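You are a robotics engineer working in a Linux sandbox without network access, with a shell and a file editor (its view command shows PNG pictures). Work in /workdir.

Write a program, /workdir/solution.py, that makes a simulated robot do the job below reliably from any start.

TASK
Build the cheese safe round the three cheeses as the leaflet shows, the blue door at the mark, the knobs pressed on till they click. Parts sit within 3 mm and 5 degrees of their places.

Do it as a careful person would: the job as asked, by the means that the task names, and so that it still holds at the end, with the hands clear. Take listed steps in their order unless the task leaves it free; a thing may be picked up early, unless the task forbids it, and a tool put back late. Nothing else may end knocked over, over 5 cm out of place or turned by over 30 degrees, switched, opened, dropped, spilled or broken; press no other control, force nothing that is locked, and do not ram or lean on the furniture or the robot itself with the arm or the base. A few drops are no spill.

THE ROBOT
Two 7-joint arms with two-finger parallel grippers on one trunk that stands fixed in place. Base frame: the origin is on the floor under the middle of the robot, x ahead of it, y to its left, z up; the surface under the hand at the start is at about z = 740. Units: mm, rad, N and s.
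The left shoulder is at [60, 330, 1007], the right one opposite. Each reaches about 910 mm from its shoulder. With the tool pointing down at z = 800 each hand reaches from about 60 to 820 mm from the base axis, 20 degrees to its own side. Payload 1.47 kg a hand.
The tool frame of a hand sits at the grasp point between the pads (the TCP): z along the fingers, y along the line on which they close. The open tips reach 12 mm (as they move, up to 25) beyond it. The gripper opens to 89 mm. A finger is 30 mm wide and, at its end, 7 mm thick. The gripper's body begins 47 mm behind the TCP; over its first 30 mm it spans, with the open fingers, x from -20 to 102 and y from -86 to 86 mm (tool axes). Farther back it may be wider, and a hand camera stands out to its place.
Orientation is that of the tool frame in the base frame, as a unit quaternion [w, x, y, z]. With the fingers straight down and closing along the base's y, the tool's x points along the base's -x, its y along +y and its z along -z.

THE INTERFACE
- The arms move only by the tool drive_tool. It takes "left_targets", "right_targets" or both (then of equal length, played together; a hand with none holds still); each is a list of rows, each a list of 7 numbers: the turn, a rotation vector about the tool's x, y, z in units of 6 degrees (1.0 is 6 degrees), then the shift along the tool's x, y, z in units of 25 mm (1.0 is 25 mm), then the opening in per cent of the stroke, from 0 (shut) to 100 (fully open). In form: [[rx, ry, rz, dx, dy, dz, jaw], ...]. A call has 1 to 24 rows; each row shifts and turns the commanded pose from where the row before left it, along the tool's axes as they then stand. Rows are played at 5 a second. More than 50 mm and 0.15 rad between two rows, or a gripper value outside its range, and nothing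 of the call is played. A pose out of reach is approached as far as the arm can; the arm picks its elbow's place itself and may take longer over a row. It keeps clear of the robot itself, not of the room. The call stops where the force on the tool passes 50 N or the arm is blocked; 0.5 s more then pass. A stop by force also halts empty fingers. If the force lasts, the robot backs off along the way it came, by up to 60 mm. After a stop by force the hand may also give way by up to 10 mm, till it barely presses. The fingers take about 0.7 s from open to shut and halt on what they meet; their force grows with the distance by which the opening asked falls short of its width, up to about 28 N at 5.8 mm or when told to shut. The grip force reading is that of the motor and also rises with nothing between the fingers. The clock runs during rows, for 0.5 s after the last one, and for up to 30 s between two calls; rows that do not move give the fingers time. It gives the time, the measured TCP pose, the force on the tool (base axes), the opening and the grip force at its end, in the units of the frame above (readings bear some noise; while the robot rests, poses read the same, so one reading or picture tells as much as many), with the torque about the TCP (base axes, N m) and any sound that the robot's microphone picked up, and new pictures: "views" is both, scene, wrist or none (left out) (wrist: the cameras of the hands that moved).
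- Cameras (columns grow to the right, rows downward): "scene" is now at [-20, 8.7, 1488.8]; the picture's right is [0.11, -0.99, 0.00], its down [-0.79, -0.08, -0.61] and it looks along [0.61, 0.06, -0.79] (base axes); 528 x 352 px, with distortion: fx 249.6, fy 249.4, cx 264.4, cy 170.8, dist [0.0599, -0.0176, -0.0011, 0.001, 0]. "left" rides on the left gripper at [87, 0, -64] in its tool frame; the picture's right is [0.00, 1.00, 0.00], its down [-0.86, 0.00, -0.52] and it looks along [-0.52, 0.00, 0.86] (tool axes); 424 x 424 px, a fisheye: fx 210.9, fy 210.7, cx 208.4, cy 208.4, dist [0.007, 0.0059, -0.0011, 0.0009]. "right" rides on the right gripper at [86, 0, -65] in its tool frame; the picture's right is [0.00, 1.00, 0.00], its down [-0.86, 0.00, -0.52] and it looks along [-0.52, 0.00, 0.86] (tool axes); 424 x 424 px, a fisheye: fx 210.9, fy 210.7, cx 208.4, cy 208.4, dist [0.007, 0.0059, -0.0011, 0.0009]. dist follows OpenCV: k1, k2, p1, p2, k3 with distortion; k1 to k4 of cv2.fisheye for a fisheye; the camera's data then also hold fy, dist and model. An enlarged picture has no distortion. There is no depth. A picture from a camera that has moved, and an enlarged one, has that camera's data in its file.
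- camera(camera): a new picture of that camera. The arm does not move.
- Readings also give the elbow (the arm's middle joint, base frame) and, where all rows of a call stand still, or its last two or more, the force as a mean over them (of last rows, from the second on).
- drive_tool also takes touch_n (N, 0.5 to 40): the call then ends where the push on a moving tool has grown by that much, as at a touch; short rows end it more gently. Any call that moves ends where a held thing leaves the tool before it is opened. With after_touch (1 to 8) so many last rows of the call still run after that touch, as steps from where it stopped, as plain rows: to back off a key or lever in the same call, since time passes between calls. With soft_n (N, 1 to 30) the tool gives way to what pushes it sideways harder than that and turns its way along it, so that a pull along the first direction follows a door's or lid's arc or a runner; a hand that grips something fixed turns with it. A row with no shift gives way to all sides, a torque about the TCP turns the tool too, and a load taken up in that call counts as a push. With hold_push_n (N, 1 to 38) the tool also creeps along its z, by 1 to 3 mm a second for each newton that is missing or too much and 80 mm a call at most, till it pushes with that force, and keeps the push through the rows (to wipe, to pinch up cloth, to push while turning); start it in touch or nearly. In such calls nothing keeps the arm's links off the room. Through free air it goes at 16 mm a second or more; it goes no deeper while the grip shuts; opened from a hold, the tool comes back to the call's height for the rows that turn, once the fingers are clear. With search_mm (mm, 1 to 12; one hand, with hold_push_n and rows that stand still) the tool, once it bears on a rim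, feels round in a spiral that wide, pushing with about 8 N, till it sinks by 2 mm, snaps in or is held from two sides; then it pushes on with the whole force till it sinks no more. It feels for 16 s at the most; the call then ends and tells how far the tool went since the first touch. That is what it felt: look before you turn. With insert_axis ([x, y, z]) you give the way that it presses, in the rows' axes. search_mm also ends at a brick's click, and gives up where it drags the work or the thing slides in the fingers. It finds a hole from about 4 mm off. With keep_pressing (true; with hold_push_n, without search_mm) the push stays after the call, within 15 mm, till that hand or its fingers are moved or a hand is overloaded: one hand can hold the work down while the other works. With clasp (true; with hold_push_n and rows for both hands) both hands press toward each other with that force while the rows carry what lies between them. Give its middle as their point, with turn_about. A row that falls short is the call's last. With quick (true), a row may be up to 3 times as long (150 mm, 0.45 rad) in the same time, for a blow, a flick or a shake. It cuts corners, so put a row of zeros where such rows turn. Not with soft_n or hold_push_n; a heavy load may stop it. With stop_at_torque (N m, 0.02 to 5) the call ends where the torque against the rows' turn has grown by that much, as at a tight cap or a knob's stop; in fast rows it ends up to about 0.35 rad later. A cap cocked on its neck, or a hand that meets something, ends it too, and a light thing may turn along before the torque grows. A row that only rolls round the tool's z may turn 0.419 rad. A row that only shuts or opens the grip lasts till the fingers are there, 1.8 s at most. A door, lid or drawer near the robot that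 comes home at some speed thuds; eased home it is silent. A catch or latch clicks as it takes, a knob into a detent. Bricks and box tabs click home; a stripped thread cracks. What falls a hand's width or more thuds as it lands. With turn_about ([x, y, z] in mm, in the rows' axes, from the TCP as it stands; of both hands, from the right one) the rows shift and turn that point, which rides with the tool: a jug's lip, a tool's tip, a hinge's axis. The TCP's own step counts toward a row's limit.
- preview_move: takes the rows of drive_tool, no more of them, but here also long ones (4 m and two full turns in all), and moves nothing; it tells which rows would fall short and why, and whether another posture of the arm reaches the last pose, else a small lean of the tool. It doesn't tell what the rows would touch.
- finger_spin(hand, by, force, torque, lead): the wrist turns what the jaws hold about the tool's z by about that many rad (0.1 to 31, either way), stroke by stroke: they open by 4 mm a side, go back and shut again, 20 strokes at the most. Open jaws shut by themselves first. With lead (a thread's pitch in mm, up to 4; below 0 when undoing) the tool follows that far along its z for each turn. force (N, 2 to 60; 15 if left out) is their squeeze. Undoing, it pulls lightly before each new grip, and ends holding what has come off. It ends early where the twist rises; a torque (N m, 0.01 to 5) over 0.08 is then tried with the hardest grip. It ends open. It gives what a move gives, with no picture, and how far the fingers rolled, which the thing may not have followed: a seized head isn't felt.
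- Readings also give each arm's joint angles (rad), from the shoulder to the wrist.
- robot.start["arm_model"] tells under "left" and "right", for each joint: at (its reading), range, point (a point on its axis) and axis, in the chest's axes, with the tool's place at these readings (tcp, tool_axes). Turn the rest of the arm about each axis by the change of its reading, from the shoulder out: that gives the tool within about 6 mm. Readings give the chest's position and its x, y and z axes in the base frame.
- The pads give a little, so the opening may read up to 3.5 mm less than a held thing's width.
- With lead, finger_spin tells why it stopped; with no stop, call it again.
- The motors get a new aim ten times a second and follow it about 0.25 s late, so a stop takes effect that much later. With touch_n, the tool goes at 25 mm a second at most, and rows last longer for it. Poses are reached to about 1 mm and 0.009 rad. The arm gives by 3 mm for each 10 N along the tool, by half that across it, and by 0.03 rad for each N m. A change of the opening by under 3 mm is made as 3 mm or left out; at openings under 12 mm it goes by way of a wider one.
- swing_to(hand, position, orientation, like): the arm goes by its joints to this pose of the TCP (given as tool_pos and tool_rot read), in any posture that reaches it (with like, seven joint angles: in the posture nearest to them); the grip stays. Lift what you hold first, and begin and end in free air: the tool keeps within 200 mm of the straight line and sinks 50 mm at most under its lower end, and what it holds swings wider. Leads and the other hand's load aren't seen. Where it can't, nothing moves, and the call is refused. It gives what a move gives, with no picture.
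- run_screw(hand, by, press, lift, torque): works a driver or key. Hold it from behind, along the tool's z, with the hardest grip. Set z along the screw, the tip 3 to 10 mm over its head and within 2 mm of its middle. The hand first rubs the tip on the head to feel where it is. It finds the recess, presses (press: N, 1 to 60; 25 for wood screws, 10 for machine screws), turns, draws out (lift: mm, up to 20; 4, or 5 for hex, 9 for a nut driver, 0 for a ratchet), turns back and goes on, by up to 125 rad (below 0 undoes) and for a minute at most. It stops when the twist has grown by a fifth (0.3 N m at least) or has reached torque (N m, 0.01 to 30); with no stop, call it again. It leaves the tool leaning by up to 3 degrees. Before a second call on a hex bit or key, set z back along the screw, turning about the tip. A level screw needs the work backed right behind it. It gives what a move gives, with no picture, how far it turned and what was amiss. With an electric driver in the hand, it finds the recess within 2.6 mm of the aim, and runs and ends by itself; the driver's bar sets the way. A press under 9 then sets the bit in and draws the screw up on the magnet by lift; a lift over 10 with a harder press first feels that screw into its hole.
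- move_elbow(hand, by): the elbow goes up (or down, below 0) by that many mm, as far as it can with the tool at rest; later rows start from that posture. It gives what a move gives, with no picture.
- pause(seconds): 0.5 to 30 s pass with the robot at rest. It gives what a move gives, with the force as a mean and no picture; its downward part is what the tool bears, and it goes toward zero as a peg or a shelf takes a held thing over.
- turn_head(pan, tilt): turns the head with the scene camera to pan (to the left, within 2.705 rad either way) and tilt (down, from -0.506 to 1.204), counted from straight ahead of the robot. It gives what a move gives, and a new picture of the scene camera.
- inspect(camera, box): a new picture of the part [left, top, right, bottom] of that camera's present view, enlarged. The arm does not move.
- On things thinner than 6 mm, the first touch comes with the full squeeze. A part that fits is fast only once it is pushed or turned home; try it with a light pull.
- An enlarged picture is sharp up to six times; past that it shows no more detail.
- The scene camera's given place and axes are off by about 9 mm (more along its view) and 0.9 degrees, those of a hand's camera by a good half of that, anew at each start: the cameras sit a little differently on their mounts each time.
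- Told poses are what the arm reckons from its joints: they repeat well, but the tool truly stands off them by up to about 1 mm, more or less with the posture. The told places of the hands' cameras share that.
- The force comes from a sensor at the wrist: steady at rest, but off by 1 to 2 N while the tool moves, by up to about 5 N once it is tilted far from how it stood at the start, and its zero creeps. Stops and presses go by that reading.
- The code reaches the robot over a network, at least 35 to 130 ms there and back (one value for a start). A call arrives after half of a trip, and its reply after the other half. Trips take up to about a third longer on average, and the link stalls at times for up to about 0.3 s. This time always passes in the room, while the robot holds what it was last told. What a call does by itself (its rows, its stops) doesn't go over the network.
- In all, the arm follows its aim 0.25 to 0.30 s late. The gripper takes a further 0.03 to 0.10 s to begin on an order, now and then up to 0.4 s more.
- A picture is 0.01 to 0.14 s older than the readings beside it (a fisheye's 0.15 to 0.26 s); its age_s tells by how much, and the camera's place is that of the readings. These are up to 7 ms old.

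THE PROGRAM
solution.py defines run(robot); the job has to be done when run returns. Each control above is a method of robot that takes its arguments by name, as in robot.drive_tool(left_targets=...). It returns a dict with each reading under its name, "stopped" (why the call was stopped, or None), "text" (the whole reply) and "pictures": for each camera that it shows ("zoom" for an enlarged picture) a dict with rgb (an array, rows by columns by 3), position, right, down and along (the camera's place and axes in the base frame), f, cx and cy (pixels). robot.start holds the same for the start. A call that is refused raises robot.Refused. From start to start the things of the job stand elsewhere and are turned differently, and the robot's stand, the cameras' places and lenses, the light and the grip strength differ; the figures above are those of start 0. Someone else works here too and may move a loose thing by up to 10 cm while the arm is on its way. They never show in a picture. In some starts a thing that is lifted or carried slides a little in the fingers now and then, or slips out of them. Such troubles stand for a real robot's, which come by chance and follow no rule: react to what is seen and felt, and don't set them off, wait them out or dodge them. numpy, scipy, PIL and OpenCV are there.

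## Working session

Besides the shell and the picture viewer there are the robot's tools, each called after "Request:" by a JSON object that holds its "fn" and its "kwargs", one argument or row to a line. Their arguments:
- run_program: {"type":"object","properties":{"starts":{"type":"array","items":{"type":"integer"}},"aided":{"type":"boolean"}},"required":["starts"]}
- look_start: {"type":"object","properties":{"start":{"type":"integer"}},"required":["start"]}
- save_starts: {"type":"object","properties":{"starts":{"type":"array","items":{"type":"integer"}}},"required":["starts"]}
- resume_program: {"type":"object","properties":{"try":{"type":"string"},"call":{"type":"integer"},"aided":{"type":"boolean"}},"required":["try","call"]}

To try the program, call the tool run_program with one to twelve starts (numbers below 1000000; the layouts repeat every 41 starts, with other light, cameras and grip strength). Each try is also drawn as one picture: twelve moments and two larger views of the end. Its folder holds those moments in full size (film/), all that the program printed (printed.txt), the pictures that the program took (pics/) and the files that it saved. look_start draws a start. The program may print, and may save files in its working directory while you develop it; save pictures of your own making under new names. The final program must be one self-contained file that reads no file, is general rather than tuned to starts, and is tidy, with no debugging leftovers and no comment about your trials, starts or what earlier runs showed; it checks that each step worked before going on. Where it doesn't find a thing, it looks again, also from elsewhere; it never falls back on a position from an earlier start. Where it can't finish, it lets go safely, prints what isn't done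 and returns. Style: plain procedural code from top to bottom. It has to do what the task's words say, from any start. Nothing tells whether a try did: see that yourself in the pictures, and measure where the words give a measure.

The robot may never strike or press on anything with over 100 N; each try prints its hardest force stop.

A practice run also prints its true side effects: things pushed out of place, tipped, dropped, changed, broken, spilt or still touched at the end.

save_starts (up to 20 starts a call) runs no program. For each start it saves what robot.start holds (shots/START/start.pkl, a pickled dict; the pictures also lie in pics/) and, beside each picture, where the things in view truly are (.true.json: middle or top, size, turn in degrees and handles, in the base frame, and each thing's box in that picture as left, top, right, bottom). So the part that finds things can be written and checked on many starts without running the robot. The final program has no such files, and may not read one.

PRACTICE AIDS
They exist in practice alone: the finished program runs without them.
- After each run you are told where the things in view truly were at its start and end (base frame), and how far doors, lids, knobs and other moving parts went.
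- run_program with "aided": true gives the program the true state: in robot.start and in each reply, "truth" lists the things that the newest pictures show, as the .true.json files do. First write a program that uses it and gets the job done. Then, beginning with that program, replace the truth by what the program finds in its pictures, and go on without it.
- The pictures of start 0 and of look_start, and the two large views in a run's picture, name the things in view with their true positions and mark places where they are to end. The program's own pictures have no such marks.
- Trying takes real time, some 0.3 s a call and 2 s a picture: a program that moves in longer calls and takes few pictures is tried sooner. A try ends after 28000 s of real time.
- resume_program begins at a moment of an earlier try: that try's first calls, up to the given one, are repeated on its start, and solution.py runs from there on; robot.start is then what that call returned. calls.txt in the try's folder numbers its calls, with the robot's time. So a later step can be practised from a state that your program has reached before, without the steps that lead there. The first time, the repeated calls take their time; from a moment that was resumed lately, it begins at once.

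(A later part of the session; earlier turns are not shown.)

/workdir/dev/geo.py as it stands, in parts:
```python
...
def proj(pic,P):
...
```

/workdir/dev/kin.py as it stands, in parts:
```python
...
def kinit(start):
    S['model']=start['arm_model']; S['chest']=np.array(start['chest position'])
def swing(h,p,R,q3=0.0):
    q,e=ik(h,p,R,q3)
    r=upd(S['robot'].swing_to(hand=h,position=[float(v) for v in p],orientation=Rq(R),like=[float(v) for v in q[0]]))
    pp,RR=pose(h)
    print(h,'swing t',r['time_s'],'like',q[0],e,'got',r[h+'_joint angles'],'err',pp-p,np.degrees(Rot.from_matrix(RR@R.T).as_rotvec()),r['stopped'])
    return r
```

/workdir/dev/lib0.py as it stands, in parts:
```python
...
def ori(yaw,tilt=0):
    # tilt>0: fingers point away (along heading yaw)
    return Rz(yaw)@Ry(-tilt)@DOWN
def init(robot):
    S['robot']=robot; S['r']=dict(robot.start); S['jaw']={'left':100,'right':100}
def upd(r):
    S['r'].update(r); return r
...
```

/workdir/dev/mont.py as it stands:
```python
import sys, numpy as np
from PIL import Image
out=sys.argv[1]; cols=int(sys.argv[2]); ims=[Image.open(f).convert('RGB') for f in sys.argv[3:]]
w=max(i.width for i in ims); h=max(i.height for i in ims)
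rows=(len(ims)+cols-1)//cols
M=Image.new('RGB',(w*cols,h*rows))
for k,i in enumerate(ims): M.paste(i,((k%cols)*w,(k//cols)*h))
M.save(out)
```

Request:
{"fn": "run_program", "kwargs": {
  "starts": [1],
  "aided": true
}}

```text
start 1: the program ran to its end; ended at 78 s after 63 calls; force stops 0; side effects: none; picture: runs/008_start1/film.png
truly, at the start (base frame, mm): cheese safe base middle [583.0, 57.0, 757.0], turned -172.0 degrees; small round cheese middle [394.0, -62.0, 758.0], turned -5.0 degrees; small round cheese middle [481.0, -224.0, 758.0], turned -90.0 degrees; small round cheese middle [423.0, -344.0, 758.0], turned 95.0 degrees; grooved post middle [360.0, 379.0, 831.0], turned -89.0 degrees; grooved post middle [361.0, 319.0, 831.0], turned -89.0 degrees; grooved post middle [362.0, 259.0, 831.0], turned 91.0 degrees; grooved post middle [363.0, 199.0, 831.0], turned 1.0 degrees; gauze panel middle [479.0, 353.0, 810.0], turned -99.0 degrees; gauze panel middle [520.0, 346.0, 810.0], turned -99.0 degrees; gauze panel middle [562.0, 340.0, 810.0], turned -99.0 degrees; sliding door panel middle [605.0, 333.0, 829.0], turned -99.0 degrees; cheese safe roof middle [711.0, -273.0, 757.0], turned 153.0 degrees; post knob middle [352.0, 24.0, 750.0], turned 150.0 degrees; post knob middle [390.0, 124.0, 750.0], turned 153.0 degrees; post knob middle [412.0, 36.0, 750.0], turned -169.0 degrees
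truly, at the end (base frame, mm): cheese safe base middle [583.0, 57.0, 757.0], turned -172.0 degrees; small round cheese middle [394.0, -62.0, 758.0], turned -5.0 degrees; small round cheese middle [481.0, -224.0, 758.0], turned -90.0 degrees; small round cheese middle [423.0, -344.0, 758.0], turned 95.0 degrees; grooved post middle [360.0, 379.0, 831.0], turned -89.0 degrees; grooved post middle [361.0, 319.0, 831.0], turned -89.0 degrees; grooved post middle [363.0, 259.0, 831.0], turned 91.0 degrees; grooved post middle [363.0, 199.0, 831.0], turned 1.0 degrees; gauze panel middle [479.0, 352.0, 810.0], turned -99.0 degrees; gauze panel middle [520.0, 346.0, 810.0], turned -99.0 degrees; gauze panel middle [562.0, 340.0, 810.0], turned -99.0 degrees; sliding door panel middle [603.0, 332.0, 829.0], turned -99.0 degrees; cheese safe roof middle [711.0, -273.0, 757.0], turned 153.0 degrees; post knob middle [352.0, 24.0, 750.0], turned 150.0 degrees; post knob middle [390.0, 124.0, 750.0], turned 153.0 degrees; post knob middle [412.0, 36.0, 750.0], turned -169.0 degrees
 the commanded pose now lies on the row's line, as far along as the tool got q [-0.056, -0.016, 0.005, 2.375, -0.007, 0.782, 1.368]
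jaw 26.8 0.0 [-0.1, -0.2, 0.3]
left t 54.2 to [ 479.  353. 1015.] err [ 0.1  0.6 -1.1] rot [-0.15  0.17 -0.01] F [0.1, -0.6, -0.1] w 26.8 0.1 stop None q [-0.059, -0.192, 0.002, 2.11, 0.003, 1.225, 1.354]
left swing t 55.6 like [-0.01  0.23  0.    1.63 -0.    1.28  1.41] [0.] got [-0.031, 0.237, 0.028, 1.627, -0.003, 1.283, 1.408] err [ 0.   0.  -0.4] [-0.22  0.26 -0.08] None
jaw 30.8 0.0 [0.0, -0.4, 0.2]
left t 57.8 to [605. 333. 908.] err [0.4 0.3 0.2] rot [ 0.22 -0.26 -0.08] F [-0.2, 0.0, 0.2] w 30.8 0.1 stop None q [-0.023, 0.3, 0.021, 1.831, -0.014, 1.005, 1.415]
jaw 13.6 24.8 [-0.6, 0.1, 0.4]
left t 60.6 to [ 605.  333. 1078.] err [-0.3  0.7 -0.2] rot [0.09 0.07 0.24] F [0.3, -0.5, -0.2] w 13.6 24.8 stop None q [-0.017, 0.241, 0.012, 1.422, -0.003, 1.48, 1.414]
[0.1, 0.0, -0.1]
left swing t 63.8 like [ 0.57  0.07  0.    1.63 -0.    1.44  2.14] [0.] got [0.531, 0.068, 0.042, 1.635, -0.002, 1.435, 2.142] err [-0.8 -0.2  0.5] [-0.08 -0.08 -0.16] None
right swing t 64.7 like [ 0.34 -0.02  0.    2.21  1.1   0.95  1.23] [0.] got [0.447, -0.017, -0.105, 2.213, 1.096, 0.948, 1.227] err [-0.1   0.   -0.54] [0.12 0.04 0.11] None
left swing t 67.3 like [ 0.57  0.07  0.    1.63 -0.    1.44  0.57] [0.] got [0.476, 0.072, 0.099, 1.635, -0.007, 1.435, 0.578] err [-0.3  0.  -0.4] [-0.   -0.11  0.  ] None
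right swing t 68.0 like [ 0.34 -0.02  0.    2.21  1.1   0.95  1.23] [0.] got [0.447, -0.019, -0.103, 2.213, 1.094, 0.946, 1.229] err [ 0.    0.   -0.14] [ 0.01 -0.    0.  ] None
left swing t 70.5 like [-0.01  0.24  0.    1.42 -0.    1.48  1.41] [0.] got [0.021, 0.241, -0.028, 1.422, 0.005, 1.478, 1.403] err [ 0.2 -0.7 -0.1] [ 0.16 -0.01 -0.17] None
left t 71.9 to [605. 333. 948.] err [ 0.  -1.1  0.6] rot [ 0.06 -0.25  0.08] F [-0.6, -0.3, 0.3] w 13.6 24.9 stop None q [0.024, 0.262, -0.031, 1.765, 0.009, 1.112, 1.407]
left t 74.8 to [605. 333. 908.] err [-0.4 -0.5  0.7] rot [ 0.16 -0.01  0.24] F [-0.3, 0.1, 0.5] w 13.6 25.1 stop stopped in row 9 (left hand): the force on the tool changed by as much as was asked; the commanded pose now lies on the row's line, as far along as the tool got q [0.026, 0.302, -0.033, 1.827, 0.01, 1.012, 1.407]
jaw 30.8 0.0 [-0.1, -0.3, 0.3]
left t 77.9 to [ 605.  333. 1058.] err [ 0.6  0.2 -0.2] rot [ 0.17  0.15 -0.24] F [-0.5, -0.1, -0.3] w 30.4 0.1 stop None q [0.028, 0.237, -0.04, 1.482, 0.007, 1.424, 1.4]
```

```bash
cd /workdir; grep -E "^jaw|^\[" runs/008_start1/printed.txt; python3 dev/mont.py dev/m.png 4 $(ls runs/008_start1/pics/*.png | tail -n +4 | awk 'NR%6!=1 && NR%6!=2')
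```

```text
jaw 40.0 0.0 [0.0, -0.2, 0.8]
jaw 24.0 25.2 [-0.3, -0.1, 0.3]
[-0.1, -0.3, 0.0]
jaw 40.0 0.1 [-0.2, -0.1, 0.4]
jaw 26.0 0.1 [-0.1, -0.5, 0.1]
jaw 6.0 24.2 [-0.2, 0.2, 0.2]
[0.2, -0.1, 0.1]
jaw 26.8 0.0 [-0.1, -0.2, 0.3]
jaw 30.8 0.0 [0.0, -0.4, 0.2]
jaw 13.6 24.8 [-0.6, 0.1, 0.4]
[0.1, 0.0, -0.1]
jaw 30.8 0.0 [-0.1, -0.3, 0.3]
```

View /workdir/dev/m.png

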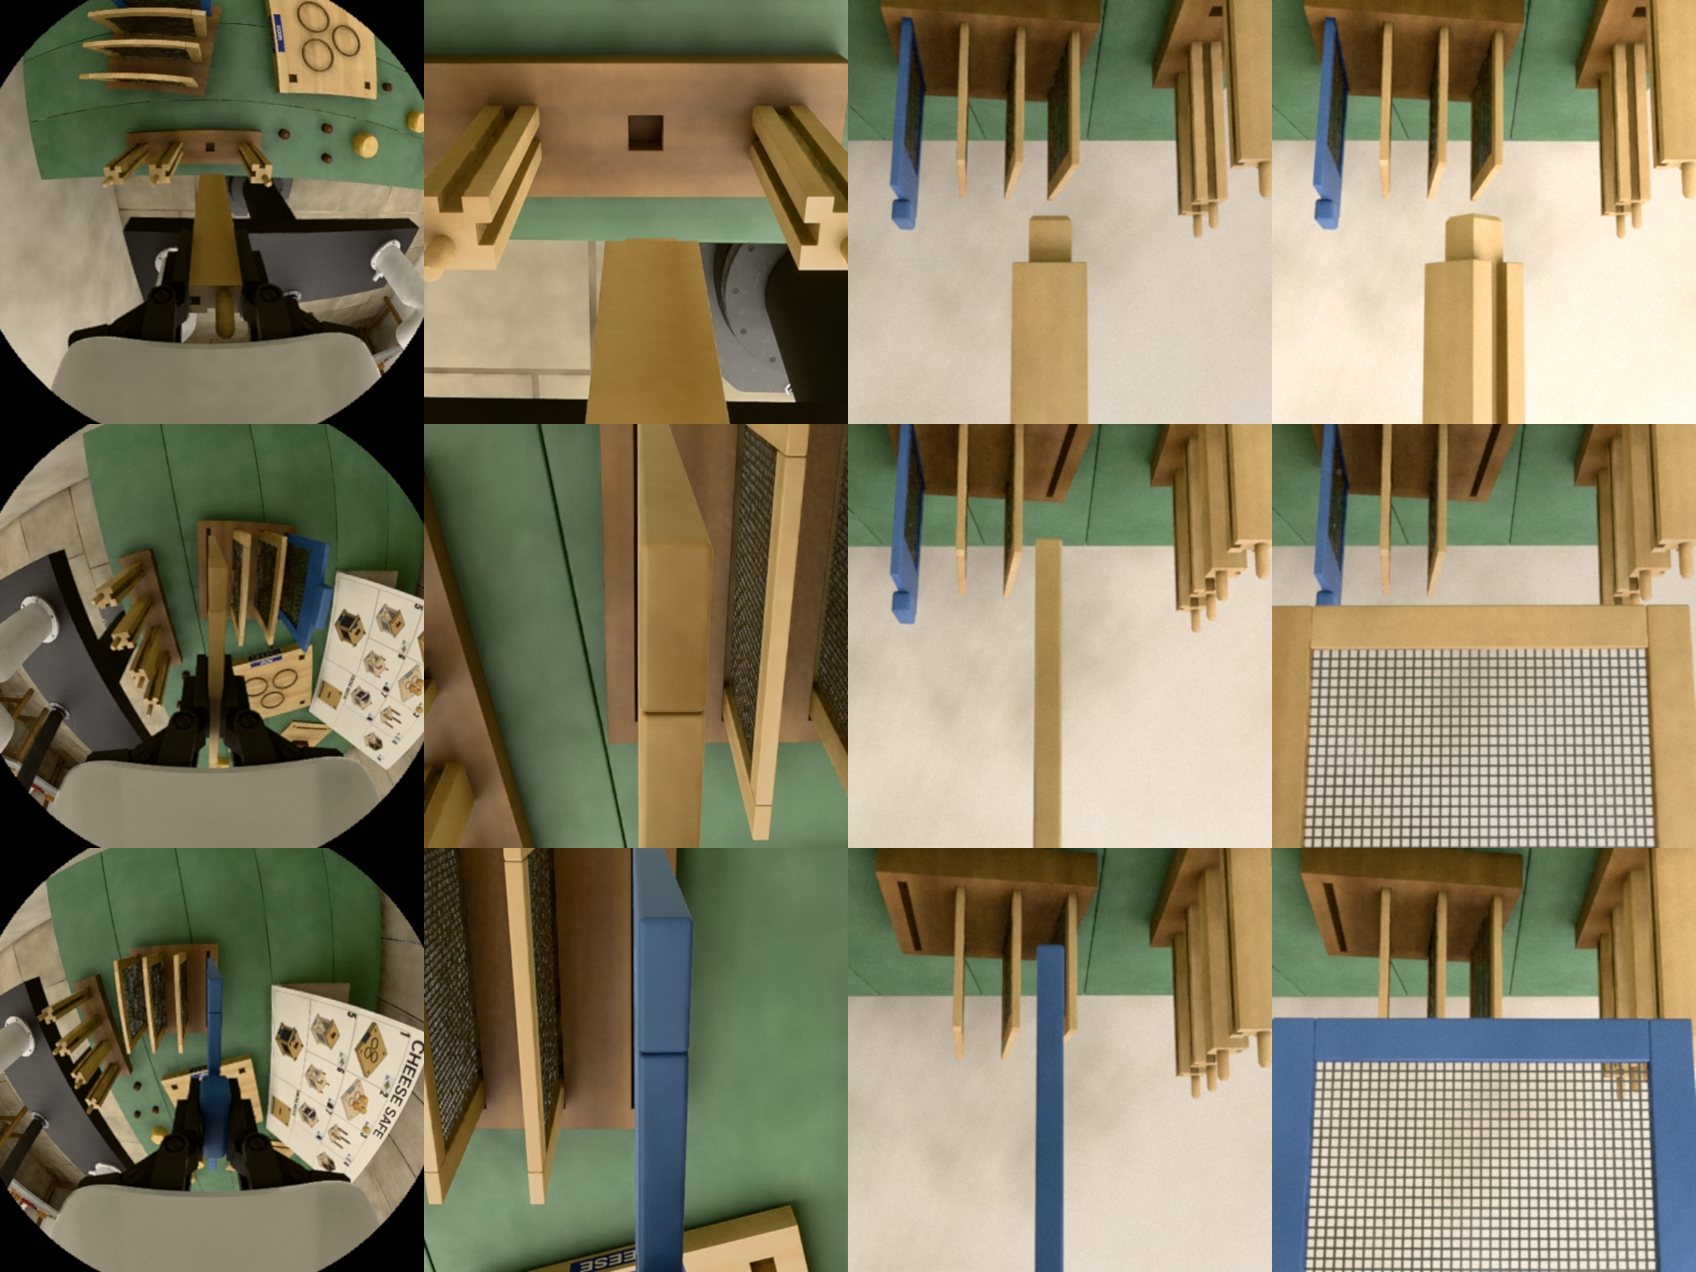

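```bash
cd /workdir; cat > dev/t7.py <<'EOF'
def run(robot):
    init(robot); kinit(robot.start)
    swing('left',np.array([300,500,1100.]),ori(90))
    swing('right',np.array([300,-500,1100.]),ori(-90))
    pic=upd(robot.turn_head(pan=0,tilt=0.85))['pictures']['scene']
    P=np.array([[250,620,740],[250,-680,740],[1000,500,1000],[1000,-500,1000.]])
    uv=proj(pic,P); lo=np.maximum(uv.min(0),0); hi=np.minimum(uv.max(0),[528,352])
    print(lo,hi)
    pics=[pic]
    xs=np.linspace(lo[0],hi[0],4); ys=np.linspace(lo[1],hi[1],3)
    for j in range(2):
        for i in range(3):
            pics.append(robot.inspect(camera='scene',box=[float(max(xs[i]-3,0)),float(max(ys[j]-3,0)),float(min(xs[i+1]+3,528)),float(min(ys[j+1]+3,352))])['pictures']['zoom'])
    pickle.dump(pics,open('survey.pkl','wb'))
EOF
cat dev/lib0.py dev/kin.py dev/geo.py dev/t7.py > solution.py
```

```text
(no output)
```

Request:
{"fn": "run_program", "kwargs": {
  "starts": [0,1,2,3,4,5,6,7,8,9,10,11]
}}

```text
start 0: the program ran to its end; ended at 11 s after 9 calls; force stops 0; side effects: none; picture: runs/009_start0/film.png
truly, at the start (base frame, mm): cheese safe base middle [722.0, -12.0, 757.0], turned 105.0 degrees; small round cheese middle [464.0, -150.0, 758.0], turned 167.0 degrees; small round cheese middle [502.0, -291.0, 758.0], turned -84.0 degrees; small round cheese middle [472.0, -370.0, 758.0], turned -168.0 degrees; grooved post middle [523.0, 276.0, 831.0], turned -91.0 degrees; grooved post middle [522.0, 216.0, 831.0], turned -91.0 degrees; grooved post middle [521.0, 156.0, 831.0], turned 89.0 degrees; grooved post middle [520.0, 96.0, 831.0], turned -1.0 degrees; gauze panel middle [688.0, 324.0, 810.0], turned -127.0 degrees; gauze panel middle [722.0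, 299.0, 810.0], turned -127.0 degrees; gauze panel middle [755.0, 273.0, 810.0], turned -127.0 degrees; sliding door panel middle [790.0, 247.0, 829.0], turned -127.0 degrees; cheese safe roof middle [755.0, -371.0, 757.0], turned -164.0 degrees; post knob middle [538.0, -17.0, 750.0], turned 158.0 degrees; post knob middle [433.0, 140.0, 750.0], turned 163.0 degrees; post knob middle [539.0, -70.0, 750.0], turned 62.0 degrees
truly, at the end (base frame, mm): cheese safe base middle [722.0, -12.0, 757.0], turned 105.0 degrees; small round cheese middle [464.0, -150.0, 758.0], turned 167.0 degrees; small round cheese middle [502.0, -291.0, 758.0], turned -84.0 degrees; small round cheese middle [472.0, -370.0, 758.0], turned -168.0 degrees; grooved post middle [523.0, 276.0, 831.0], turned -91.0 degrees; grooved post middle [522.0, 216.0, 831.0], turned -91.0 degrees; grooved post middle [521.0, 156.0, 831.0], turned 89.0 degrees; grooved post middle [520.0, 96.0, 831.0], turned -1.0 degrees; gauze panel middle [688.0, 324.0, 810.0], turned -127.0 degrees; gauze panel middle [722.0, 299.0, 810.0], turned -127.0 degrees; gauze panel middle [755.0, 273.0, 810.0], turned -127.0 degrees; sliding door panel middle [790.0, 247.0, 829.0], turned -127.0 degrees; cheese safe roof middle [755.0, -371.0, 757.0], turned -164.0 degrees; post knob middle [538.0, -17.0, 750.0], turned 158.0 degrees; post knob middle [433.0, 140.0, 750.0], turned 163.0 degrees; post knob middle [539.0, -70.0, 750.0], turned 62.0 degrees
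left swing t 5.9 like [-0.62 -0.61  0.    2.21  0.    1.55 -2.19] [0.] got [-0.555, -0.616, -0.044, 2.208, -0.024, 1.55, -2.159] err [-0.4  0.2  0.3] [-0.   -0.16  0.16] None
right swing t 9.1 like [-0.62 -0.61  0.    2.21  0.    1.55 -2.19] [0.] got [-0.569, -0.613, -0.031, 2.204, -0.017, 1.552, -2.166] err [0.1 0.2 0.4] [ 0.08  0.08 -0.  ] None
[49.26 62.96] [503.73 274.91]

start 1: the program ran to its end; ended at 7 s after 9 calls; force stops 0; side effects: none; picture: runs/009_start1/film.png
truly, at the start (base frame, mm): cheese safe base middle [583.0, 57.0, 757.0], turned -172.0 degrees; small round cheese middle [394.0, -62.0, 758.0], turned -5.0 degrees; small round cheese middle [481.0, -224.0, 758.0], turned -90.0 degrees; small round cheese middle [423.0, -344.0, 758.0], turned 95.0 degrees; grooved post middle [360.0, 379.0, 831.0], turned -89.0 degrees; grooved post middle [361.0, 319.0, 831.0], turned -89.0 degrees; grooved post middle [362.0, 259.0, 831.0], turned 91.0 degrees; grooved post middle [363.0, 199.0, 831.0], turned 1.0 degrees; gauze panel middle [479.0, 353.0, 810.0], turned -99.0 degrees; gauze panel middle [520.0, 346.0, 810.0], turned -99.0 degrees; gauze panel middle [562.0, 340.0, 810.0], turned -99.0 degrees; sliding door panel middle [605.0, 333.0, 829.0], turned -99.0 degrees; cheese safe roof middle [711.0, -273.0, 757.0], turned 153.0 degrees; post knob middle [352.0, 24.0, 750.0], turned 150.0 degrees; post knob middle [390.0, 124.0, 750.0], turned 153.0 degrees; post knob middle [412.0, 36.0, 750.0], turned -169.0 degrees
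truly, at the end (base frame, mm): cheese safe base middle [583.0, 57.0, 757.0], turned -172.0 degrees; small round cheese middle [394.0, -62.0, 758.0], turned -5.0 degrees; small round cheese middle [481.0, -224.0, 758.0], turned -90.0 degrees; small round cheese middle [423.0, -344.0, 758.0], turned 95.0 degrees; grooved post middle [360.0, 379.0, 831.0], turned -89.0 degrees; grooved post middle [361.0, 319.0, 831.0], turned -89.0 degrees; grooved post middle [362.0, 259.0, 831.0], turned 91.0 degrees; grooved post middle [363.0, 199.0, 831.0], turned 1.0 degrees; gauze panel middle [479.0, 353.0, 810.0], turned -99.0 degrees; gauze panel middle [520.0, 346.0, 810.0], turned -99.0 degrees; gauze panel middle [562.0, 340.0, 810.0], turned -99.0 degrees; sliding door panel middle [605.0, 333.0, 829.0], turned -99.0 degrees; cheese safe roof middle [711.0, -273.0, 757.0], turned 153.0 degrees; post knob middle [352.0, 24.0, 750.0], turned 150.0 degrees; post knob middle [390.0, 124.0, 750.0], turned 153.0 degrees; post knob middle [412.0, 36.0, 750.0], turned -169.0 degrees
left swing t 2.1 like [-0.62 -0.61  0.    2.21  0.    1.55 -2.19] [0.] got [-0.565, -0.613, -0.037, 2.204, -0.021, 1.55, -2.161] err [-0.1  0.5  0.4] [0.   0.   0.16] None
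right swing t 5.1 like [-0.62 -0.61  0.    2.21 -0.    1.55 -2.19] [0.] got [-0.567, -0.614, -0.035, 2.206, -0.017, 1.552, -2.168] err [-0.1  0.1  0. ] [0.16 0.   0.16] None
[87.05 83.02] [461.18 257.05]

start 2: the program ran to its end; ended at 7 s after 9 calls; force stops 0; side effects: none; picture: runs/009_start2/film.png
truly, at the start (base frame, mm): cheese safe base middle [628.0, 94.0, 757.0], turned -178.0 degrees; small round cheese middle [408.0, -80.0, 758.0], turned -62.0 degrees; small round cheese middle [470.0, -286.0, 758.0], turned -104.0 degrees; small round cheese middle [420.0, -363.0, 758.0], turned -95.0 degrees; grooved post middle [420.0, 466.0, 831.0], turned -76.0 degrees; grooved post middle [434.0, 408.0, 831.0], turned -76.0 degrees; grooved post middle [449.0, 350.0, 831.0], turned 104.0 degrees; grooved post middle [464.0, 292.0, 831.0], turned 14.0 degrees; gauze panel middle [582.0, 393.0, 810.0], turned -82.0 degrees; gauze panel middle [623.0, 398.0, 810.0], turned -82.0 degrees; gauze panel middle [665.0, 403.0, 810.0], turned -82.0 degrees; sliding door panel middle [709.0, 409.0, 829.0], turned -82.0 degrees; cheese safe roof middle [710.0, -252.0, 757.0], turned 111.0 degrees; post knob middle [412.0, 147.0, 750.0], turned -53.0 degrees; post knob middle [396.0, 82.0, 750.0], turned -168.0 degrees; post knob middle [439.0, 15.0, 750.0], turned 175.0 degrees
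truly, at the end (base frame, mm): cheese safe base middle [628.0, 94.0, 757.0], turned -178.0 degrees; small round cheese middle [408.0, -80.0, 758.0], turned -62.0 degrees; small round cheese middle [470.0, -286.0, 758.0], turned -104.0 degrees; small round cheese middle [420.0, -363.0, 758.0], turned -95.0 degrees; grooved post middle [420.0, 466.0, 831.0], turned -76.0 degrees; grooved post middle [434.0, 408.0, 831.0], turned -76.0 degrees; grooved post middle [449.0, 350.0, 831.0], turned 104.0 degrees; grooved post middle [464.0, 292.0, 831.0], turned 14.0 degrees; gauze panel middle [582.0, 393.0, 810.0], turned -82.0 degrees; gauze panel middle [623.0, 398.0, 810.0], turned -82.0 degrees; gauze panel middle [665.0, 403.0, 810.0], turned -82.0 degrees; sliding door panel middle [709.0, 409.0, 829.0], turned -82.0 degrees; cheese safe roof middle [710.0, -252.0, 757.0], turned 111.0 degrees; post knob middle [412.0, 147.0, 750.0], turned -53.0 degrees; post knob middle [396.0, 82.0, 750.0], turned -168.0 degrees; post knob middle [439.0, 15.0, 750.0], turned 175.0 degrees
left swing t 2.2 like [-0.62 -0.61  0.    2.21  0.    1.55 -2.19] [0.] got [-0.565, -0.616, -0.037, 2.208, -0.019, 1.548, -2.168] err [-0.6  0.6 -0.3] [-0.   -0.16  0.  ] None
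right swing t 5.2 like [-0.62 -0.61  0.    2.21 -0.    1.55 -2.19] [0.] got [-0.564, -0.616, -0.035, 2.208, -0.021, 1.548, -2.164] err [0. 0. 0.] [-0.16 -0.    0.16] None
[26.92 53.23] [527.92 286.27]

start 3: the program ran to its end; ended at 7 s after 9 calls; force stops 0; side effects: none; picture: runs/009_start3/film.png
truly, at the start (base frame, mm): cheese safe base middle [575.0, 0.0, 757.0], turned -98.0 degrees; small round cheese middle [338.0, -63.0, 758.0], turned 132.0 degrees; small round cheese middle [496.0, -181.0, 758.0], turned -66.0 degrees; small round cheese middle [475.0, -303.0, 758.0], turned -97.0 degrees; grooved post middle [376.0, 482.0, 831.0], turned -94.0 degrees; grooved post middle [373.0, 422.0, 831.0], turned -94.0 degrees; grooved post middle [369.0, 362.0, 831.0], turned 86.0 degrees; grooved post middle [365.0, 302.0, 831.0], turned -4.0 degrees; gauze panel middle [501.0, 294.0, 810.0], turned -101.0 degrees; gauze panel middle [543.0, 286.0, 810.0], turned -101.0 degrees; gauze panel middle [584.0, 278.0, 810.0], turned -101.0 degrees; sliding door panel middle [627.0, 269.0, 829.0], turned -101.0 degrees; cheese safe roof middle [671.0, -317.0, 757.0], turned -171.0 degrees; post knob middle [375.0, 197.0, 750.0], turned -95.0 degrees; post knob middle [304.0, 239.0, 750.0], turned 43.0 degrees; post knob middle [394.0, 80.0, 750.0], turned 121.0 degrees
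truly, at the end (base frame, mm): cheese safe base middle [575.0, 0.0, 757.0], turned -98.0 degrees; small round cheese middle [338.0, -63.0, 758.0], turned 132.0 degrees; small round cheese middle [496.0, -181.0, 758.0], turned -66.0 degrees; small round cheese middle [475.0, -303.0, 758.0], turned -97.0 degrees; grooved post middle [376.0, 482.0, 831.0], turned -94.0 degrees; grooved post middle [373.0, 422.0, 831.0], turned -94.0 degrees; grooved post middle [369.0, 362.0, 831.0], turned 86.0 degrees; grooved post middle [365.0, 302.0, 831.0], turned -4.0 degrees; gauze panel middle [501.0, 294.0, 810.0], turned -101.0 degrees; gauze panel middle [543.0, 286.0, 810.0], turned -101.0 degrees; gauze panel middle [584.0, 278.0, 810.0], turned -101.0 degrees; sliding door panel middle [627.0, 269.0, 829.0], turned -101.0 degrees; cheese safe roof middle [671.0, -317.0, 757.0], turned -171.0 degrees; post knob middle [375.0, 197.0, 750.0], turned -95.0 degrees; post knob middle [304.0, 239.0, 750.0], turned 43.0 degrees; post knob middle [394.0, 80.0, 750.0], turned 121.0 degrees
left swing t 2.2 like [-0.62 -0.61  0.    2.21  0.    1.55 -2.19] [0.] got [-0.567, -0.618, -0.033, 2.21, -0.019, 1.546, -2.168] err [-0.4  0.1 -0.1] [ 0.08 -0.08 -0.08] None
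right swing t 4.6 like [-0.62 -0.61  0.    2.21 -0.    1.55 -2.19] [0.] got [-0.567, -0.616, -0.035, 2.206, -0.019, 1.55, -2.164] err [-0.6 -0.5  0.3] [ 0.   -0.16 -0.08] None
[88.27 83.44] [459.08 255.76]

start 4: the program ran to its end; ended at 7 s after 9 calls; force stops 0; side effects: none; picture: runs/009_start4/film.png
truly, at the start (base frame, mm): cheese safe base middle [710.0, 60.0, 757.0], turned -82.0 degrees; small round cheese middle [536.0, -163.0, 758.0], turned 112.0 degrees; small round cheese middle [550.0, -266.0, 758.0], turned 65.0 degrees; small round cheese middle [518.0, -412.0, 758.0], turned 3.0 degrees; grooved post middle [532.0, 328.0, 831.0], turned -92.0 degrees; grooved post middle [530.0, 268.0, 831.0], turned -92.0 degrees; grooved post middle [527.0, 208.0, 831.0], turned 88.0 degrees; grooved post middle [525.0, 148.0, 831.0], turned -2.0 degrees; gauze panel middle [662.0, 306.0, 810.0], turned -94.0 degrees; gauze panel middle [704.0, 303.0, 810.0], turned -94.0 degrees; gauze panel middle [746.0, 300.0, 810.0], turned -94.0 degrees; sliding door panel middle [790.0, 297.0, 829.0], turned -94.0 degrees; cheese safe roof middle [722.0, -242.0, 757.0], turned -10.0 degrees; post knob middle [507.0, 28.0, 750.0], turned 169.0 degrees; post knob middle [553.0, 42.0, 750.0], turned 58.0 degrees; post knob middle [518.0, -35.0, 750.0], turned 143.0 degrees
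truly, at the end (base frame, mm): cheese safe base middle [710.0, 60.0, 757.0], turned -82.0 degrees; small round cheese middle [536.0, -163.0, 758.0], turned 112.0 degrees; small round cheese middle [550.0, -266.0, 758.0], turned 65.0 degrees; small round cheese middle [518.0, -412.0, 758.0], turned 3.0 degrees; grooved post middle [532.0, 328.0, 831.0], turned -92.0 degrees; grooved post middle [530.0, 268.0, 831.0], turned -92.0 degrees; grooved post middle [527.0, 208.0, 831.0], turned 88.0 degrees; grooved post middle [525.0, 148.0, 831.0], turned -2.0 degrees; gauze panel middle [662.0, 306.0, 810.0], turned -94.0 degrees; gauze panel middle [704.0, 303.0, 810.0], turned -94.0 degrees; gauze panel middle [746.0, 300.0, 810.0], turned -94.0 degrees; sliding door panel middle [790.0, 297.0, 829.0], turned -94.0 degrees; cheese safe roof middle [722.0, -242.0, 757.0], turned -10.0 degrees; post knob middle [507.0, 28.0, 750.0], turned 169.0 degrees; post knob middle [553.0, 42.0, 750.0], turned 58.0 degrees; post knob middle [518.0, -35.0, 750.0], turned 143.0 degrees
left swing t 2.4 like [-0.62 -0.62  0.    2.21 -0.    1.55 -2.19] [0.] got [-0.565, -0.614, -0.037, 2.206, -0.019, 1.552, -2.166] err [-0.2  0.   0.3] [-0.16  0.    0.  ] None
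right swing t 5.4 like [-0.62 -0.61  0.    2.21 -0.    1.55 -2.19] [0.] got [-0.567, -0.614, -0.035, 2.206, -0.016, 1.55, -2.164] err [ 0.2  0.4 -0.1] [ 0.24 -0.08 -0.16] None
[27.91 54.12] [525.22 284.95]

start 5: the program ran to its end; ended at 8 s after 9 calls; force stops 0; side effects: none; picture: runs/009_start5/film.png
truly, at the start (base frame, mm): cheese safe base middle [559.0, -30.0, 757.0], turned -178.0 degrees; small round cheese middle [420.0, -273.0, 758.0], turned -138.0 degrees; small round cheese middle [424.0, -412.0, 758.0], turned 21.0 degrees; small round cheese middle [518.0, -554.0, 758.0], turned -160.0 degrees; grooved post middle [411.0, 326.0, 831.0], turned -86.0 degrees; grooved post middle [416.0, 266.0, 831.0], turned -86.0 degrees; grooved post middle [420.0, 206.0, 831.0], turned 94.0 degrees; grooved post middle [425.0, 146.0, 831.0], turned 4.0 degrees; gauze panel middle [515.0, 234.0, 810.0], turned -75.0 degrees; gauze panel middle [556.0, 245.0, 810.0], turned -75.0 degrees; gauze panel middle [596.0, 256.0, 810.0], turned -75.0 degrees; sliding door panel middle [639.0, 268.0, 829.0], turned -75.0 degrees; cheese safe roof middle [623.0, -331.0, 757.0], turned -120.0 degrees; post knob middle [415.0, 63.0, 750.0], turned 110.0 degrees; post knob middle [402.0, -3.0, 750.0], turned 61.0 degrees; post knob middle [363.0, -59.0, 750.0], turned 174.0 degrees
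truly, at the end (base frame, mm): cheese safe base middle [559.0, -30.0, 757.0], turned -178.0 degrees; small round cheese middle [420.0, -273.0, 758.0], turned -138.0 degrees; small round cheese middle [424.0, -412.0, 758.0], turned 21.0 degrees; small round cheese middle [518.0, -554.0, 758.0], turned -160.0 degrees; grooved post middle [411.0, 326.0, 831.0], turned -86.0 degrees; grooved post middle [416.0, 266.0, 831.0], turned -86.0 degrees; grooved post middle [420.0, 206.0, 831.0], turned 94.0 degrees; grooved post middle [425.0, 146.0, 831.0], turned 4.0 degrees; gauze panel middle [515.0, 234.0, 810.0], turned -75.0 degrees; gauze panel middle [556.0, 245.0, 810.0], turned -75.0 degrees; gauze panel middle [596.0, 256.0, 810.0], turned -75.0 degrees; sliding door panel middle [639.0, 268.0, 829.0], turned -75.0 degrees; cheese safe roof middle [623.0, -331.0, 757.0], turned -120.0 degrees; post knob middle [415.0, 63.0, 750.0], turned 110.0 degrees; post knob middle [402.0, -3.0, 750.0], turned 61.0 degrees; post knob middle [363.0, -59.0, 750.0], turned 174.0 degrees
left swing t 2.9 like [-0.62 -0.61  0.    2.21  0.    1.55 -2.19] [0.] got [-0.564, -0.616, -0.031, 2.208, -0.023, 1.548, -2.162] err [ 0.1 -0.5 -0.3] [ 0.24  0.08 -0.16] None
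right swing t 5.8 like [-0.62 -0.61  0.    2.21  0.    1.55 -2.19] [0.] got [-0.56, -0.611, -0.038, 2.203, -0.021, 1.555, -2.164] err [-0.1 -0.2  0.2] [0.24 0.08 0.16] None
[52.91 66.01] [498.12 272.87]

start 6: the program ran to its end; ended at 9 s after 9 calls; force stops 0; side effects: none; picture: runs/009_start6/film.png
truly, at the start (base frame, mm): cheese safe base middle [625.0, 57.0, 757.0], turned 172.0 degrees; small round cheese middle [459.0, -82.0, 758.0], turned 97.0 degrees; small round cheese middle [394.0, -260.0, 758.0], turned -84.0 degrees; small round cheese middle [389.0, -373.0, 758.0], turned 23.0 degrees; grooved post middle [519.0, 406.0, 831.0], turned -124.0 degrees; grooved post middle [486.0, 356.0, 831.0], turned -124.0 degrees; grooved post middle [452.0, 306.0, 831.0], turned 56.0 degrees; grooved post middle [418.0, 257.0, 831.0], turned -34.0 degrees; gauze panel middle [616.0, 299.0, 810.0], turned -99.0 degrees; gauze panel middle [658.0, 293.0, 810.0], turned -99.0 degrees; gauze panel middle [699.0, 287.0, 810.0], turned -99.0 degrees; sliding door panel middle [743.0, 280.0, 829.0], turned -99.0 degrees; cheese safe roof middle [619.0, -299.0, 757.0], turned -26.0 degrees; post knob middle [465.0, 101.0, 750.0], turned 102.0 degrees; post knob middle [445.0, 3.0, 750.0], turned 10.0 degrees; post knob middle [406.0, 79.0, 750.0], turned -16.0 degrees
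truly, at the end (base frame, mm): cheese safe base middle [625.0, 57.0, 757.0], turned 172.0 degrees; small round cheese middle [459.0, -82.0, 758.0], turned 97.0 degrees; small round cheese middle [394.0, -260.0, 758.0], turned -84.0 degrees; small round cheese middle [389.0, -373.0, 758.0], turned 23.0 degrees; grooved post middle [519.0, 406.0, 831.0], turned -124.0 degrees; grooved post middle [486.0, 356.0, 831.0], turned -124.0 degrees; grooved post middle [452.0, 306.0, 831.0], turned 56.0 degrees; grooved post middle [418.0, 257.0, 831.0], turned -34.0 degrees; gauze panel middle [616.0, 299.0, 810.0], turned -99.0 degrees; gauze panel middle [658.0, 293.0, 810.0], turned -99.0 degrees; gauze panel middle [699.0, 287.0, 810.0], turned -99.0 degrees; sliding door panel middle [743.0, 280.0, 829.0], turned -99.0 degrees; cheese safe roof middle [619.0, -299.0, 757.0], turned -26.0 degrees; post knob middle [465.0, 101.0, 750.0], turned 102.0 degrees; post knob middle [445.0, 3.0, 750.0], turned 10.0 degrees; post knob middle [406.0, 79.0, 750.0], turned -16.0 degrees
left swing t 3.3 like [-0.62 -0.61  0.    2.21  0.    1.55 -2.19] [0.] got [-0.565, -0.616, -0.037, 2.21, -0.017, 1.546, -2.168] err [ 0.3 -0.1 -0.1] [-0.16 -0.32 -0.16] None
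right swing t 6.5 like [-0.62 -0.62  0.    2.21  0.    1.55 -2.19] [0.] got [-0.562, -0.614, -0.038, 2.206, -0.017, 1.55, -2.162] err [ 0.  -0.1  0.1] [ 0.16 -0.16 -0.16] None
[27.06 53.61] [526.11 285.28]

start 7: the program ran to its end; ended at 11 s after 9 calls; force stops 0; side effects: none; picture: runs/009_start7/film.png
truly, at the start (base frame, mm): cheese safe base middle [659.0, 78.0, 757.0], turned -139.0 degrees; small round cheese middle [432.0, -143.0, 758.0], turned 122.0 degrees; small round cheese middle [477.0, -235.0, 758.0], turned -80.0 degrees; small round cheese middle [448.0, -362.0, 758.0], turned -122.0 degrees; grooved post middle [550.0, 503.0, 831.0], turned -88.0 degrees; grooved post middle [552.0, 443.0, 831.0], turned -88.0 degrees; grooved post middle [553.0, 383.0, 831.0], turned 92.0 degrees; grooved post middle [555.0, 323.0, 831.0], turned 2.0 degrees; gauze panel middle [669.0, 356.0, 810.0], turned -97.0 degrees; gauze panel middle [711.0, 350.0, 810.0], turned -97.0 degrees; gauze panel middle [752.0, 345.0, 810.0], turned -97.0 degrees; sliding door panel middle [796.0, 339.0, 829.0], turned -97.0 degrees; cheese safe roof middle [666.0, -281.0, 757.0], turned 29.0 degrees; post knob middle [482.0, 95.0, 750.0], turned -178.0 degrees; post knob middle [463.0, 131.0, 750.0], turned 7.0 degrees; post knob middle [464.0, 50.0, 750.0], turned -134.0 degrees
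truly, at the end (base frame, mm): cheese safe base middle [659.0, 78.0, 757.0], turned -139.0 degrees; small round cheese middle [432.0, -143.0, 758.0], turned 122.0 degrees; small round cheese middle [477.0, -235.0, 758.0], turned -80.0 degrees; small round cheese middle [448.0, -362.0, 758.0], turned -122.0 degrees; grooved post middle [550.0, 503.0, 831.0], turned -88.0 degrees; grooved post middle [552.0, 443.0, 831.0], turned -88.0 degrees; grooved post middle [553.0, 383.0, 831.0], turned 92.0 degrees; grooved post middle [555.0, 323.0, 831.0], turned 2.0 degrees; gauze panel middle [669.0, 356.0, 810.0], turned -97.0 degrees; gauze panel middle [711.0, 350.0, 810.0], turned -97.0 degrees; gauze panel middle [752.0, 345.0, 810.0], turned -97.0 degrees; sliding door panel middle [796.0, 339.0, 829.0], turned -97.0 degrees; cheese safe roof middle [666.0, -281.0, 757.0], turned 29.0 degrees; post knob middle [482.0, 95.0, 750.0], turned -178.0 degrees; post knob middle [463.0, 131.0, 750.0], turned 7.0 degrees; post knob middle [464.0, 50.0, 750.0], turned -134.0 degrees
left swing t 5.8 like [-0.62 -0.61  0.    2.21  0.    1.55 -2.19] [0.] got [-0.553, -0.613, -0.045, 2.204, -0.023, 1.552, -2.161] err [-0.2  0.6  0.1] [-0.16  0.    0.  ] None
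right swing t 8.9 like [-0.62 -0.61  0.    2.21  0.    1.55 -2.19] [0.] got [-0.569, -0.613, -0.033, 2.204, -0.017, 1.555, -2.166] err [-0.5  0.3  0.3] [ 0.24  0.24 -0.  ] None
[70.06 74.33] [480.31 265.34]

start 8: the program ran to its end; ended at 6 s after 9 calls; force stops 0; side effects: none; picture: runs/009_start8/film.png
truly, at the start (base frame, mm): cheese safe base middle [604.0, 56.0, 757.0], turned -175.0 degrees; small round cheese middle [417.0, -154.0, 758.0], turned 129.0 degrees; small round cheese middle [446.0, -234.0, 758.0], turned -86.0 degrees; small round cheese middle [412.0, -323.0, 758.0], turned -10.0 degrees; grooved post middle [414.0, 439.0, 831.0], turned -95.0 degrees; grooved post middle [409.0, 379.0, 831.0], turned -95.0 degrees; grooved post middle [404.0, 320.0, 831.0], turned 85.0 degrees; grooved post middle [399.0, 260.0, 831.0], turned -5.0 degrees; gauze panel middle [634.0, 400.0, 810.0], turned -124.0 degrees; gauze panel middle [668.0, 376.0, 810.0], turned -124.0 degrees; gauze panel middle [703.0, 353.0, 810.0], turned -124.0 degrees; sliding door panel middle [739.0, 328.0, 829.0], turned -124.0 degrees; cheese safe roof middle [633.0, -274.0, 757.0], turned 119.0 degrees; post knob middle [425.0, 84.0, 750.0], turned -126.0 degrees; post knob middle [462.0, 19.0, 750.0], turned 113.0 degrees; post knob middle [459.0, 150.0, 750.0], turned -76.0 degrees
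truly, at the end (base frame, mm): cheese safe base middle [604.0, 56.0, 757.0], turned -175.0 degrees; small round cheese middle [417.0, -154.0, 758.0], turned 129.0 degrees; small round cheese middle [446.0, -234.0, 758.0], turned -86.0 degrees; small round cheese middle [412.0, -323.0, 758.0], turned -10.0 degrees; grooved post middle [414.0, 439.0, 831.0], turned -95.0 degrees; grooved post middle [409.0, 379.0, 831.0], turned -95.0 degrees; grooved post middle [404.0, 320.0, 831.0], turned 85.0 degrees; grooved post middle [399.0, 260.0, 831.0], turned -5.0 degrees; gauze panel middle [634.0, 400.0, 810.0], turned -124.0 degrees; gauze panel middle [668.0, 376.0, 810.0], turned -124.0 degrees; gauze panel middle [703.0, 353.0, 810.0], turned -124.0 degrees; sliding door panel middle [739.0, 328.0, 829.0], turned -124.0 degrees; cheese safe roof middle [633.0, -274.0, 757.0], turned 119.0 degrees; post knob middle [425.0, 84.0, 750.0], turned -126.0 degrees; post knob middle [462.0, 19.0, 750.0], turned 113.0 degrees; post knob middle [459.0, 150.0, 750.0], turned -76.0 degrees
left swing t 2.1 like [-0.62 -0.61  0.    2.21  0.    1.55 -2.19] [0.] got [-0.562, -0.613, -0.04, 2.204, -0.019, 1.553, -2.164] err [-0.4  0.3  0.2] [-0.16  0.    0.  ] None
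right swing t 4.5 like [-0.62 -0.61  0.    2.21 -0.    1.55 -2.19] [0.] got [-0.569, -0.616, -0.033, 2.208, -0.017, 1.55, -2.164] err [-0.4 -0.3  0.1] [ 0.08 -0.08 -0.16] None
[88.48 82.85] [459.9  255.83]

start 9: the program ran to its end; ended at 7 s after 9 calls; force stops 0; side effects: none; picture: runs/009_start9/film.png
truly, at the start (base frame, mm): cheese safe base middle [733.0, -3.0, 757.0], turned 41.0 degrees; small round cheese middle [462.0, -101.0, 758.0], turned -40.0 degrees; small round cheese middle [541.0, -326.0, 758.0], turned -147.0 degrees; small round cheese middle [654.0, -511.0, 758.0], turned -124.0 degrees; grooved post middle [561.0, 382.0, 831.0], turned -96.0 degrees; grooved post middle [554.0, 323.0, 831.0], turned -96.0 degrees; grooved post middle [547.0, 263.0, 831.0], turned 84.0 degrees; grooved post middle [540.0, 203.0, 831.0], turned -6.0 degrees; gauze panel middle [656.0, 321.0, 810.0], turned -108.0 degrees; gauze panel middle [696.0, 308.0, 810.0], turned -108.0 degrees; gauze panel middle [736.0, 295.0, 810.0], turned -108.0 degrees; sliding door panel middle [778.0, 281.0, 829.0], turned -108.0 degrees; cheese safe roof middle [729.0, -335.0, 757.0], turned -5.0 degrees; post knob middle [493.0, -36.0, 750.0], turned -147.0 degrees; post knob middle [512.0, 132.0, 750.0], turned 36.0 degrees; post knob middle [554.0, 39.0, 750.0], turned 16.0 degrees
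truly, at the end (base frame, mm): cheese safe base middle [733.0, -3.0, 757.0], turned 41.0 degrees; small round cheese middle [462.0, -101.0, 758.0], turned -40.0 degrees; small round cheese middle [541.0, -326.0, 758.0], turned -147.0 degrees; small round cheese middle [654.0, -511.0, 758.0], turned -124.0 degrees; grooved post middle [561.0, 382.0, 831.0], turned -96.0 degrees; grooved post middle [554.0, 323.0, 831.0], turned -96.0 degrees; grooved post middle [547.0, 263.0, 831.0], turned 84.0 degrees; grooved post middle [540.0, 203.0, 831.0], turned -6.0 degrees; gauze panel middle [656.0, 321.0, 810.0], turned -108.0 degrees; gauze panel middle [696.0, 308.0, 810.0], turned -108.0 degrees; gauze panel middle [736.0, 295.0, 810.0], turned -108.0 degrees; sliding door panel middle [778.0, 281.0, 829.0], turned -108.0 degrees; cheese safe roof middle [729.0, -335.0, 757.0], turned -5.0 degrees; post knob middle [493.0, -36.0, 750.0], turned -147.0 degrees; post knob middle [512.0, 132.0, 750.0], turned 36.0 degrees; post knob middle [554.0, 39.0, 750.0], turned 16.0 degrees
left swing t 2.2 like [-0.62 -0.61  0.    2.21 -0.    1.55 -2.19] [0.] got [-0.569, -0.616, -0.033, 2.208, -0.017, 1.55, -2.166] err [-0.7 -0.2  0.2] [-0.   -0.16  0.  ] None
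right swing t 5.2 like [-0.62 -0.61  0.    2.21  0.    1.55 -2.19] [0.] got [-0.567, -0.616, -0.035, 2.208, -0.019, 1.55, -2.162] err [-0.6 -0.2 -0.4] [ 0.16  0.   -0.16] None
[24.11 51.23] [528. 286.]

start 10: the program ran to its end; ended at 7 s after 9 calls; force stops 0; side effects: none; picture: runs/009_start10/film.png
truly, at the start (base frame, mm): cheese safe base middle [512.0, 94.0, 757.0], turned 88.0 degrees; small round cheese middle [308.0, -222.0, 758.0], turned -11.0 degrees; small round cheese middle [329.0, -385.0, 758.0], turned 94.0 degrees; small round cheese middle [439.0, -381.0, 758.0], turned 130.0 degrees; grooved post middle [400.0, 484.0, 831.0], turned -105.0 degrees; grooved post middle [384.0, 426.0, 831.0], turned -105.0 degrees; grooved post middle [368.0, 368.0, 831.0], turned 75.0 degrees; grooved post middle [353.0, 310.0, 831.0], turned -15.0 degrees; gauze panel middle [517.0, 355.0, 810.0], turned -77.0 degrees; gauze panel middle [558.0, 365.0, 810.0], turned -77.0 degrees; gauze panel middle [599.0, 375.0, 810.0], turned -77.0 degrees; sliding door panel middle [642.0, 385.0, 829.0], turned -77.0 degrees; cheese safe roof middle [481.0, -212.0, 757.0], turned -87.0 degrees; post knob middle [336.0, 81.0, 750.0], turned -175.0 degrees; post knob middle [373.0, 174.0, 750.0], turned -82.0 degrees; post knob middle [296.0, 1.0, 750.0], turned 175.0 degrees
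truly, at the end (base frame, mm): cheese safe base middle [512.0, 94.0, 757.0], turned 88.0 degrees; small round cheese middle [308.0, -222.0, 758.0], turned -11.0 degrees; small round cheese middle [329.0, -385.0, 758.0], turned 94.0 degrees; small round cheese middle [439.0, -381.0, 758.0], turned 130.0 degrees; grooved post middle [400.0, 484.0, 831.0], turned -105.0 degrees; grooved post middle [384.0, 426.0, 831.0], turned -105.0 degrees; grooved post middle [368.0, 368.0, 831.0], turned 75.0 degrees; grooved post middle [353.0, 310.0, 831.0], turned -15.0 degrees; gauze panel middle [517.0, 355.0, 810.0], turned -77.0 degrees; gauze panel middle [558.0, 365.0, 810.0], turned -77.0 degrees; gauze panel middle [599.0, 375.0, 810.0], turned -77.0 degrees; sliding door panel middle [642.0, 385.0, 829.0], turned -77.0 degrees; cheese safe roof middle [481.0, -212.0, 757.0], turned -87.0 degrees; post knob middle [336.0, 81.0, 750.0], turned -175.0 degrees; post knob middle [373.0, 174.0, 750.0], turned -82.0 degrees; post knob middle [296.0, 1.0, 750.0], turned 175.0 degrees
left swing t 3.0 like [-0.62 -0.61  0.    2.21 -0.    1.55 -2.19] [0.] got [-0.565, -0.616, -0.035, 2.208, -0.021, 1.548, -2.162] err [-0.5  0.1  0.2] [ 0.16 -0.    0.08] None
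right swing t 5.9 like [-0.62 -0.61  0.    2.21 -0.    1.55 -2.19] [0.] got [-0.56, -0.618, -0.035, 2.208, -0.023, 1.548, -2.159] err [0.2 0.1 0. ] [-0.24 -0.08 -0.08] None
[65.74 72.82] [483.85 266.91]

start 11: the program ran to its end; ended at 10 s after 9 calls; force stops 0; side effects: none; picture: runs/009_start11/film.png
truly, at the start (base frame, mm): cheese safe base middle [671.0, -34.0, 757.0], turned -171.0 degrees; small round cheese middle [480.0, -140.0, 758.0], turned 72.0 degrees; small round cheese middle [407.0, -295.0, 758.0], turned -98.0 degrees; small round cheese middle [473.0, -381.0, 758.0], turned -66.0 degrees; grooved post middle [493.0, 345.0, 831.0], turned -102.0 degrees; grooved post middle [481.0, 286.0, 831.0], turned -102.0 degrees; grooved post middle [469.0, 227.0, 831.0], turned 78.0 degrees; grooved post middle [456.0, 169.0, 831.0], turned -12.0 degrees; gauze panel middle [614.0, 188.0, 810.0], turned -89.0 degrees; gauze panel middle [656.0, 189.0, 810.0], turned -89.0 degrees; gauze panel middle [698.0, 190.0, 810.0], turned -89.0 degrees; sliding door panel middle [742.0, 191.0, 829.0], turned -89.0 degrees; cheese safe roof middle [649.0, -318.0, 757.0], turned 102.0 degrees; post knob middle [404.0, 42.0, 750.0], turned 80.0 degrees; post knob middle [476.0, 34.0, 750.0], turned 132.0 degrees; post knob middle [394.0, -79.0, 750.0], turned -75.0 degrees
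truly, at the end (base frame, mm): cheese safe base middle [671.0, -34.0, 757.0], turned -171.0 degrees; small round cheese middle [480.0, -140.0, 758.0], turned 72.0 degrees; small round cheese middle [407.0, -295.0, 758.0], turned -98.0 degrees; small round cheese middle [473.0, -381.0, 758.0], turned -66.0 degrees; grooved post middle [493.0, 345.0, 831.0], turned -102.0 degrees; grooved post middle [481.0, 286.0, 831.0], turned -102.0 degrees; grooved post middle [469.0, 227.0, 831.0], turned 78.0 degrees; grooved post middle [456.0, 169.0, 831.0], turned -12.0 degrees; gauze panel middle [614.0, 188.0, 810.0], turned -89.0 degrees; gauze panel middle [656.0, 189.0, 810.0], turned -89.0 degrees; gauze panel middle [698.0, 190.0, 810.0], turned -89.0 degrees; sliding door panel middle [742.0, 191.0, 829.0], turned -89.0 degrees; cheese safe roof middle [649.0, -318.0, 757.0], turned 102.0 degrees; post knob middle [404.0, 42.0, 750.0], turned 80.0 degrees; post knob middle [476.0, 34.0, 750.0], turned 132.0 degrees; post knob middle [394.0, -79.0, 750.0], turned -75.0 degrees
left swing t 6.0 like [-0.62 -0.61  0.    2.21  0.    1.55 -2.19] [0.] got [-0.555, -0.616, -0.042, 2.208, -0.024, 1.55, -2.159] err [-0.3  0.3 -0.4] [0. 0. 0.] None
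right swing t 8.8 like [-0.62 -0.61  0.    2.21 -0.    1.55 -2.19] [0.] got [-0.565, -0.614, -0.031, 2.204, -0.021, 1.55, -2.161] err [0.2 0.  0.5] [-0.08  0.08 -0.16] None
[34.12 56.07] [519.84 282.12]
```

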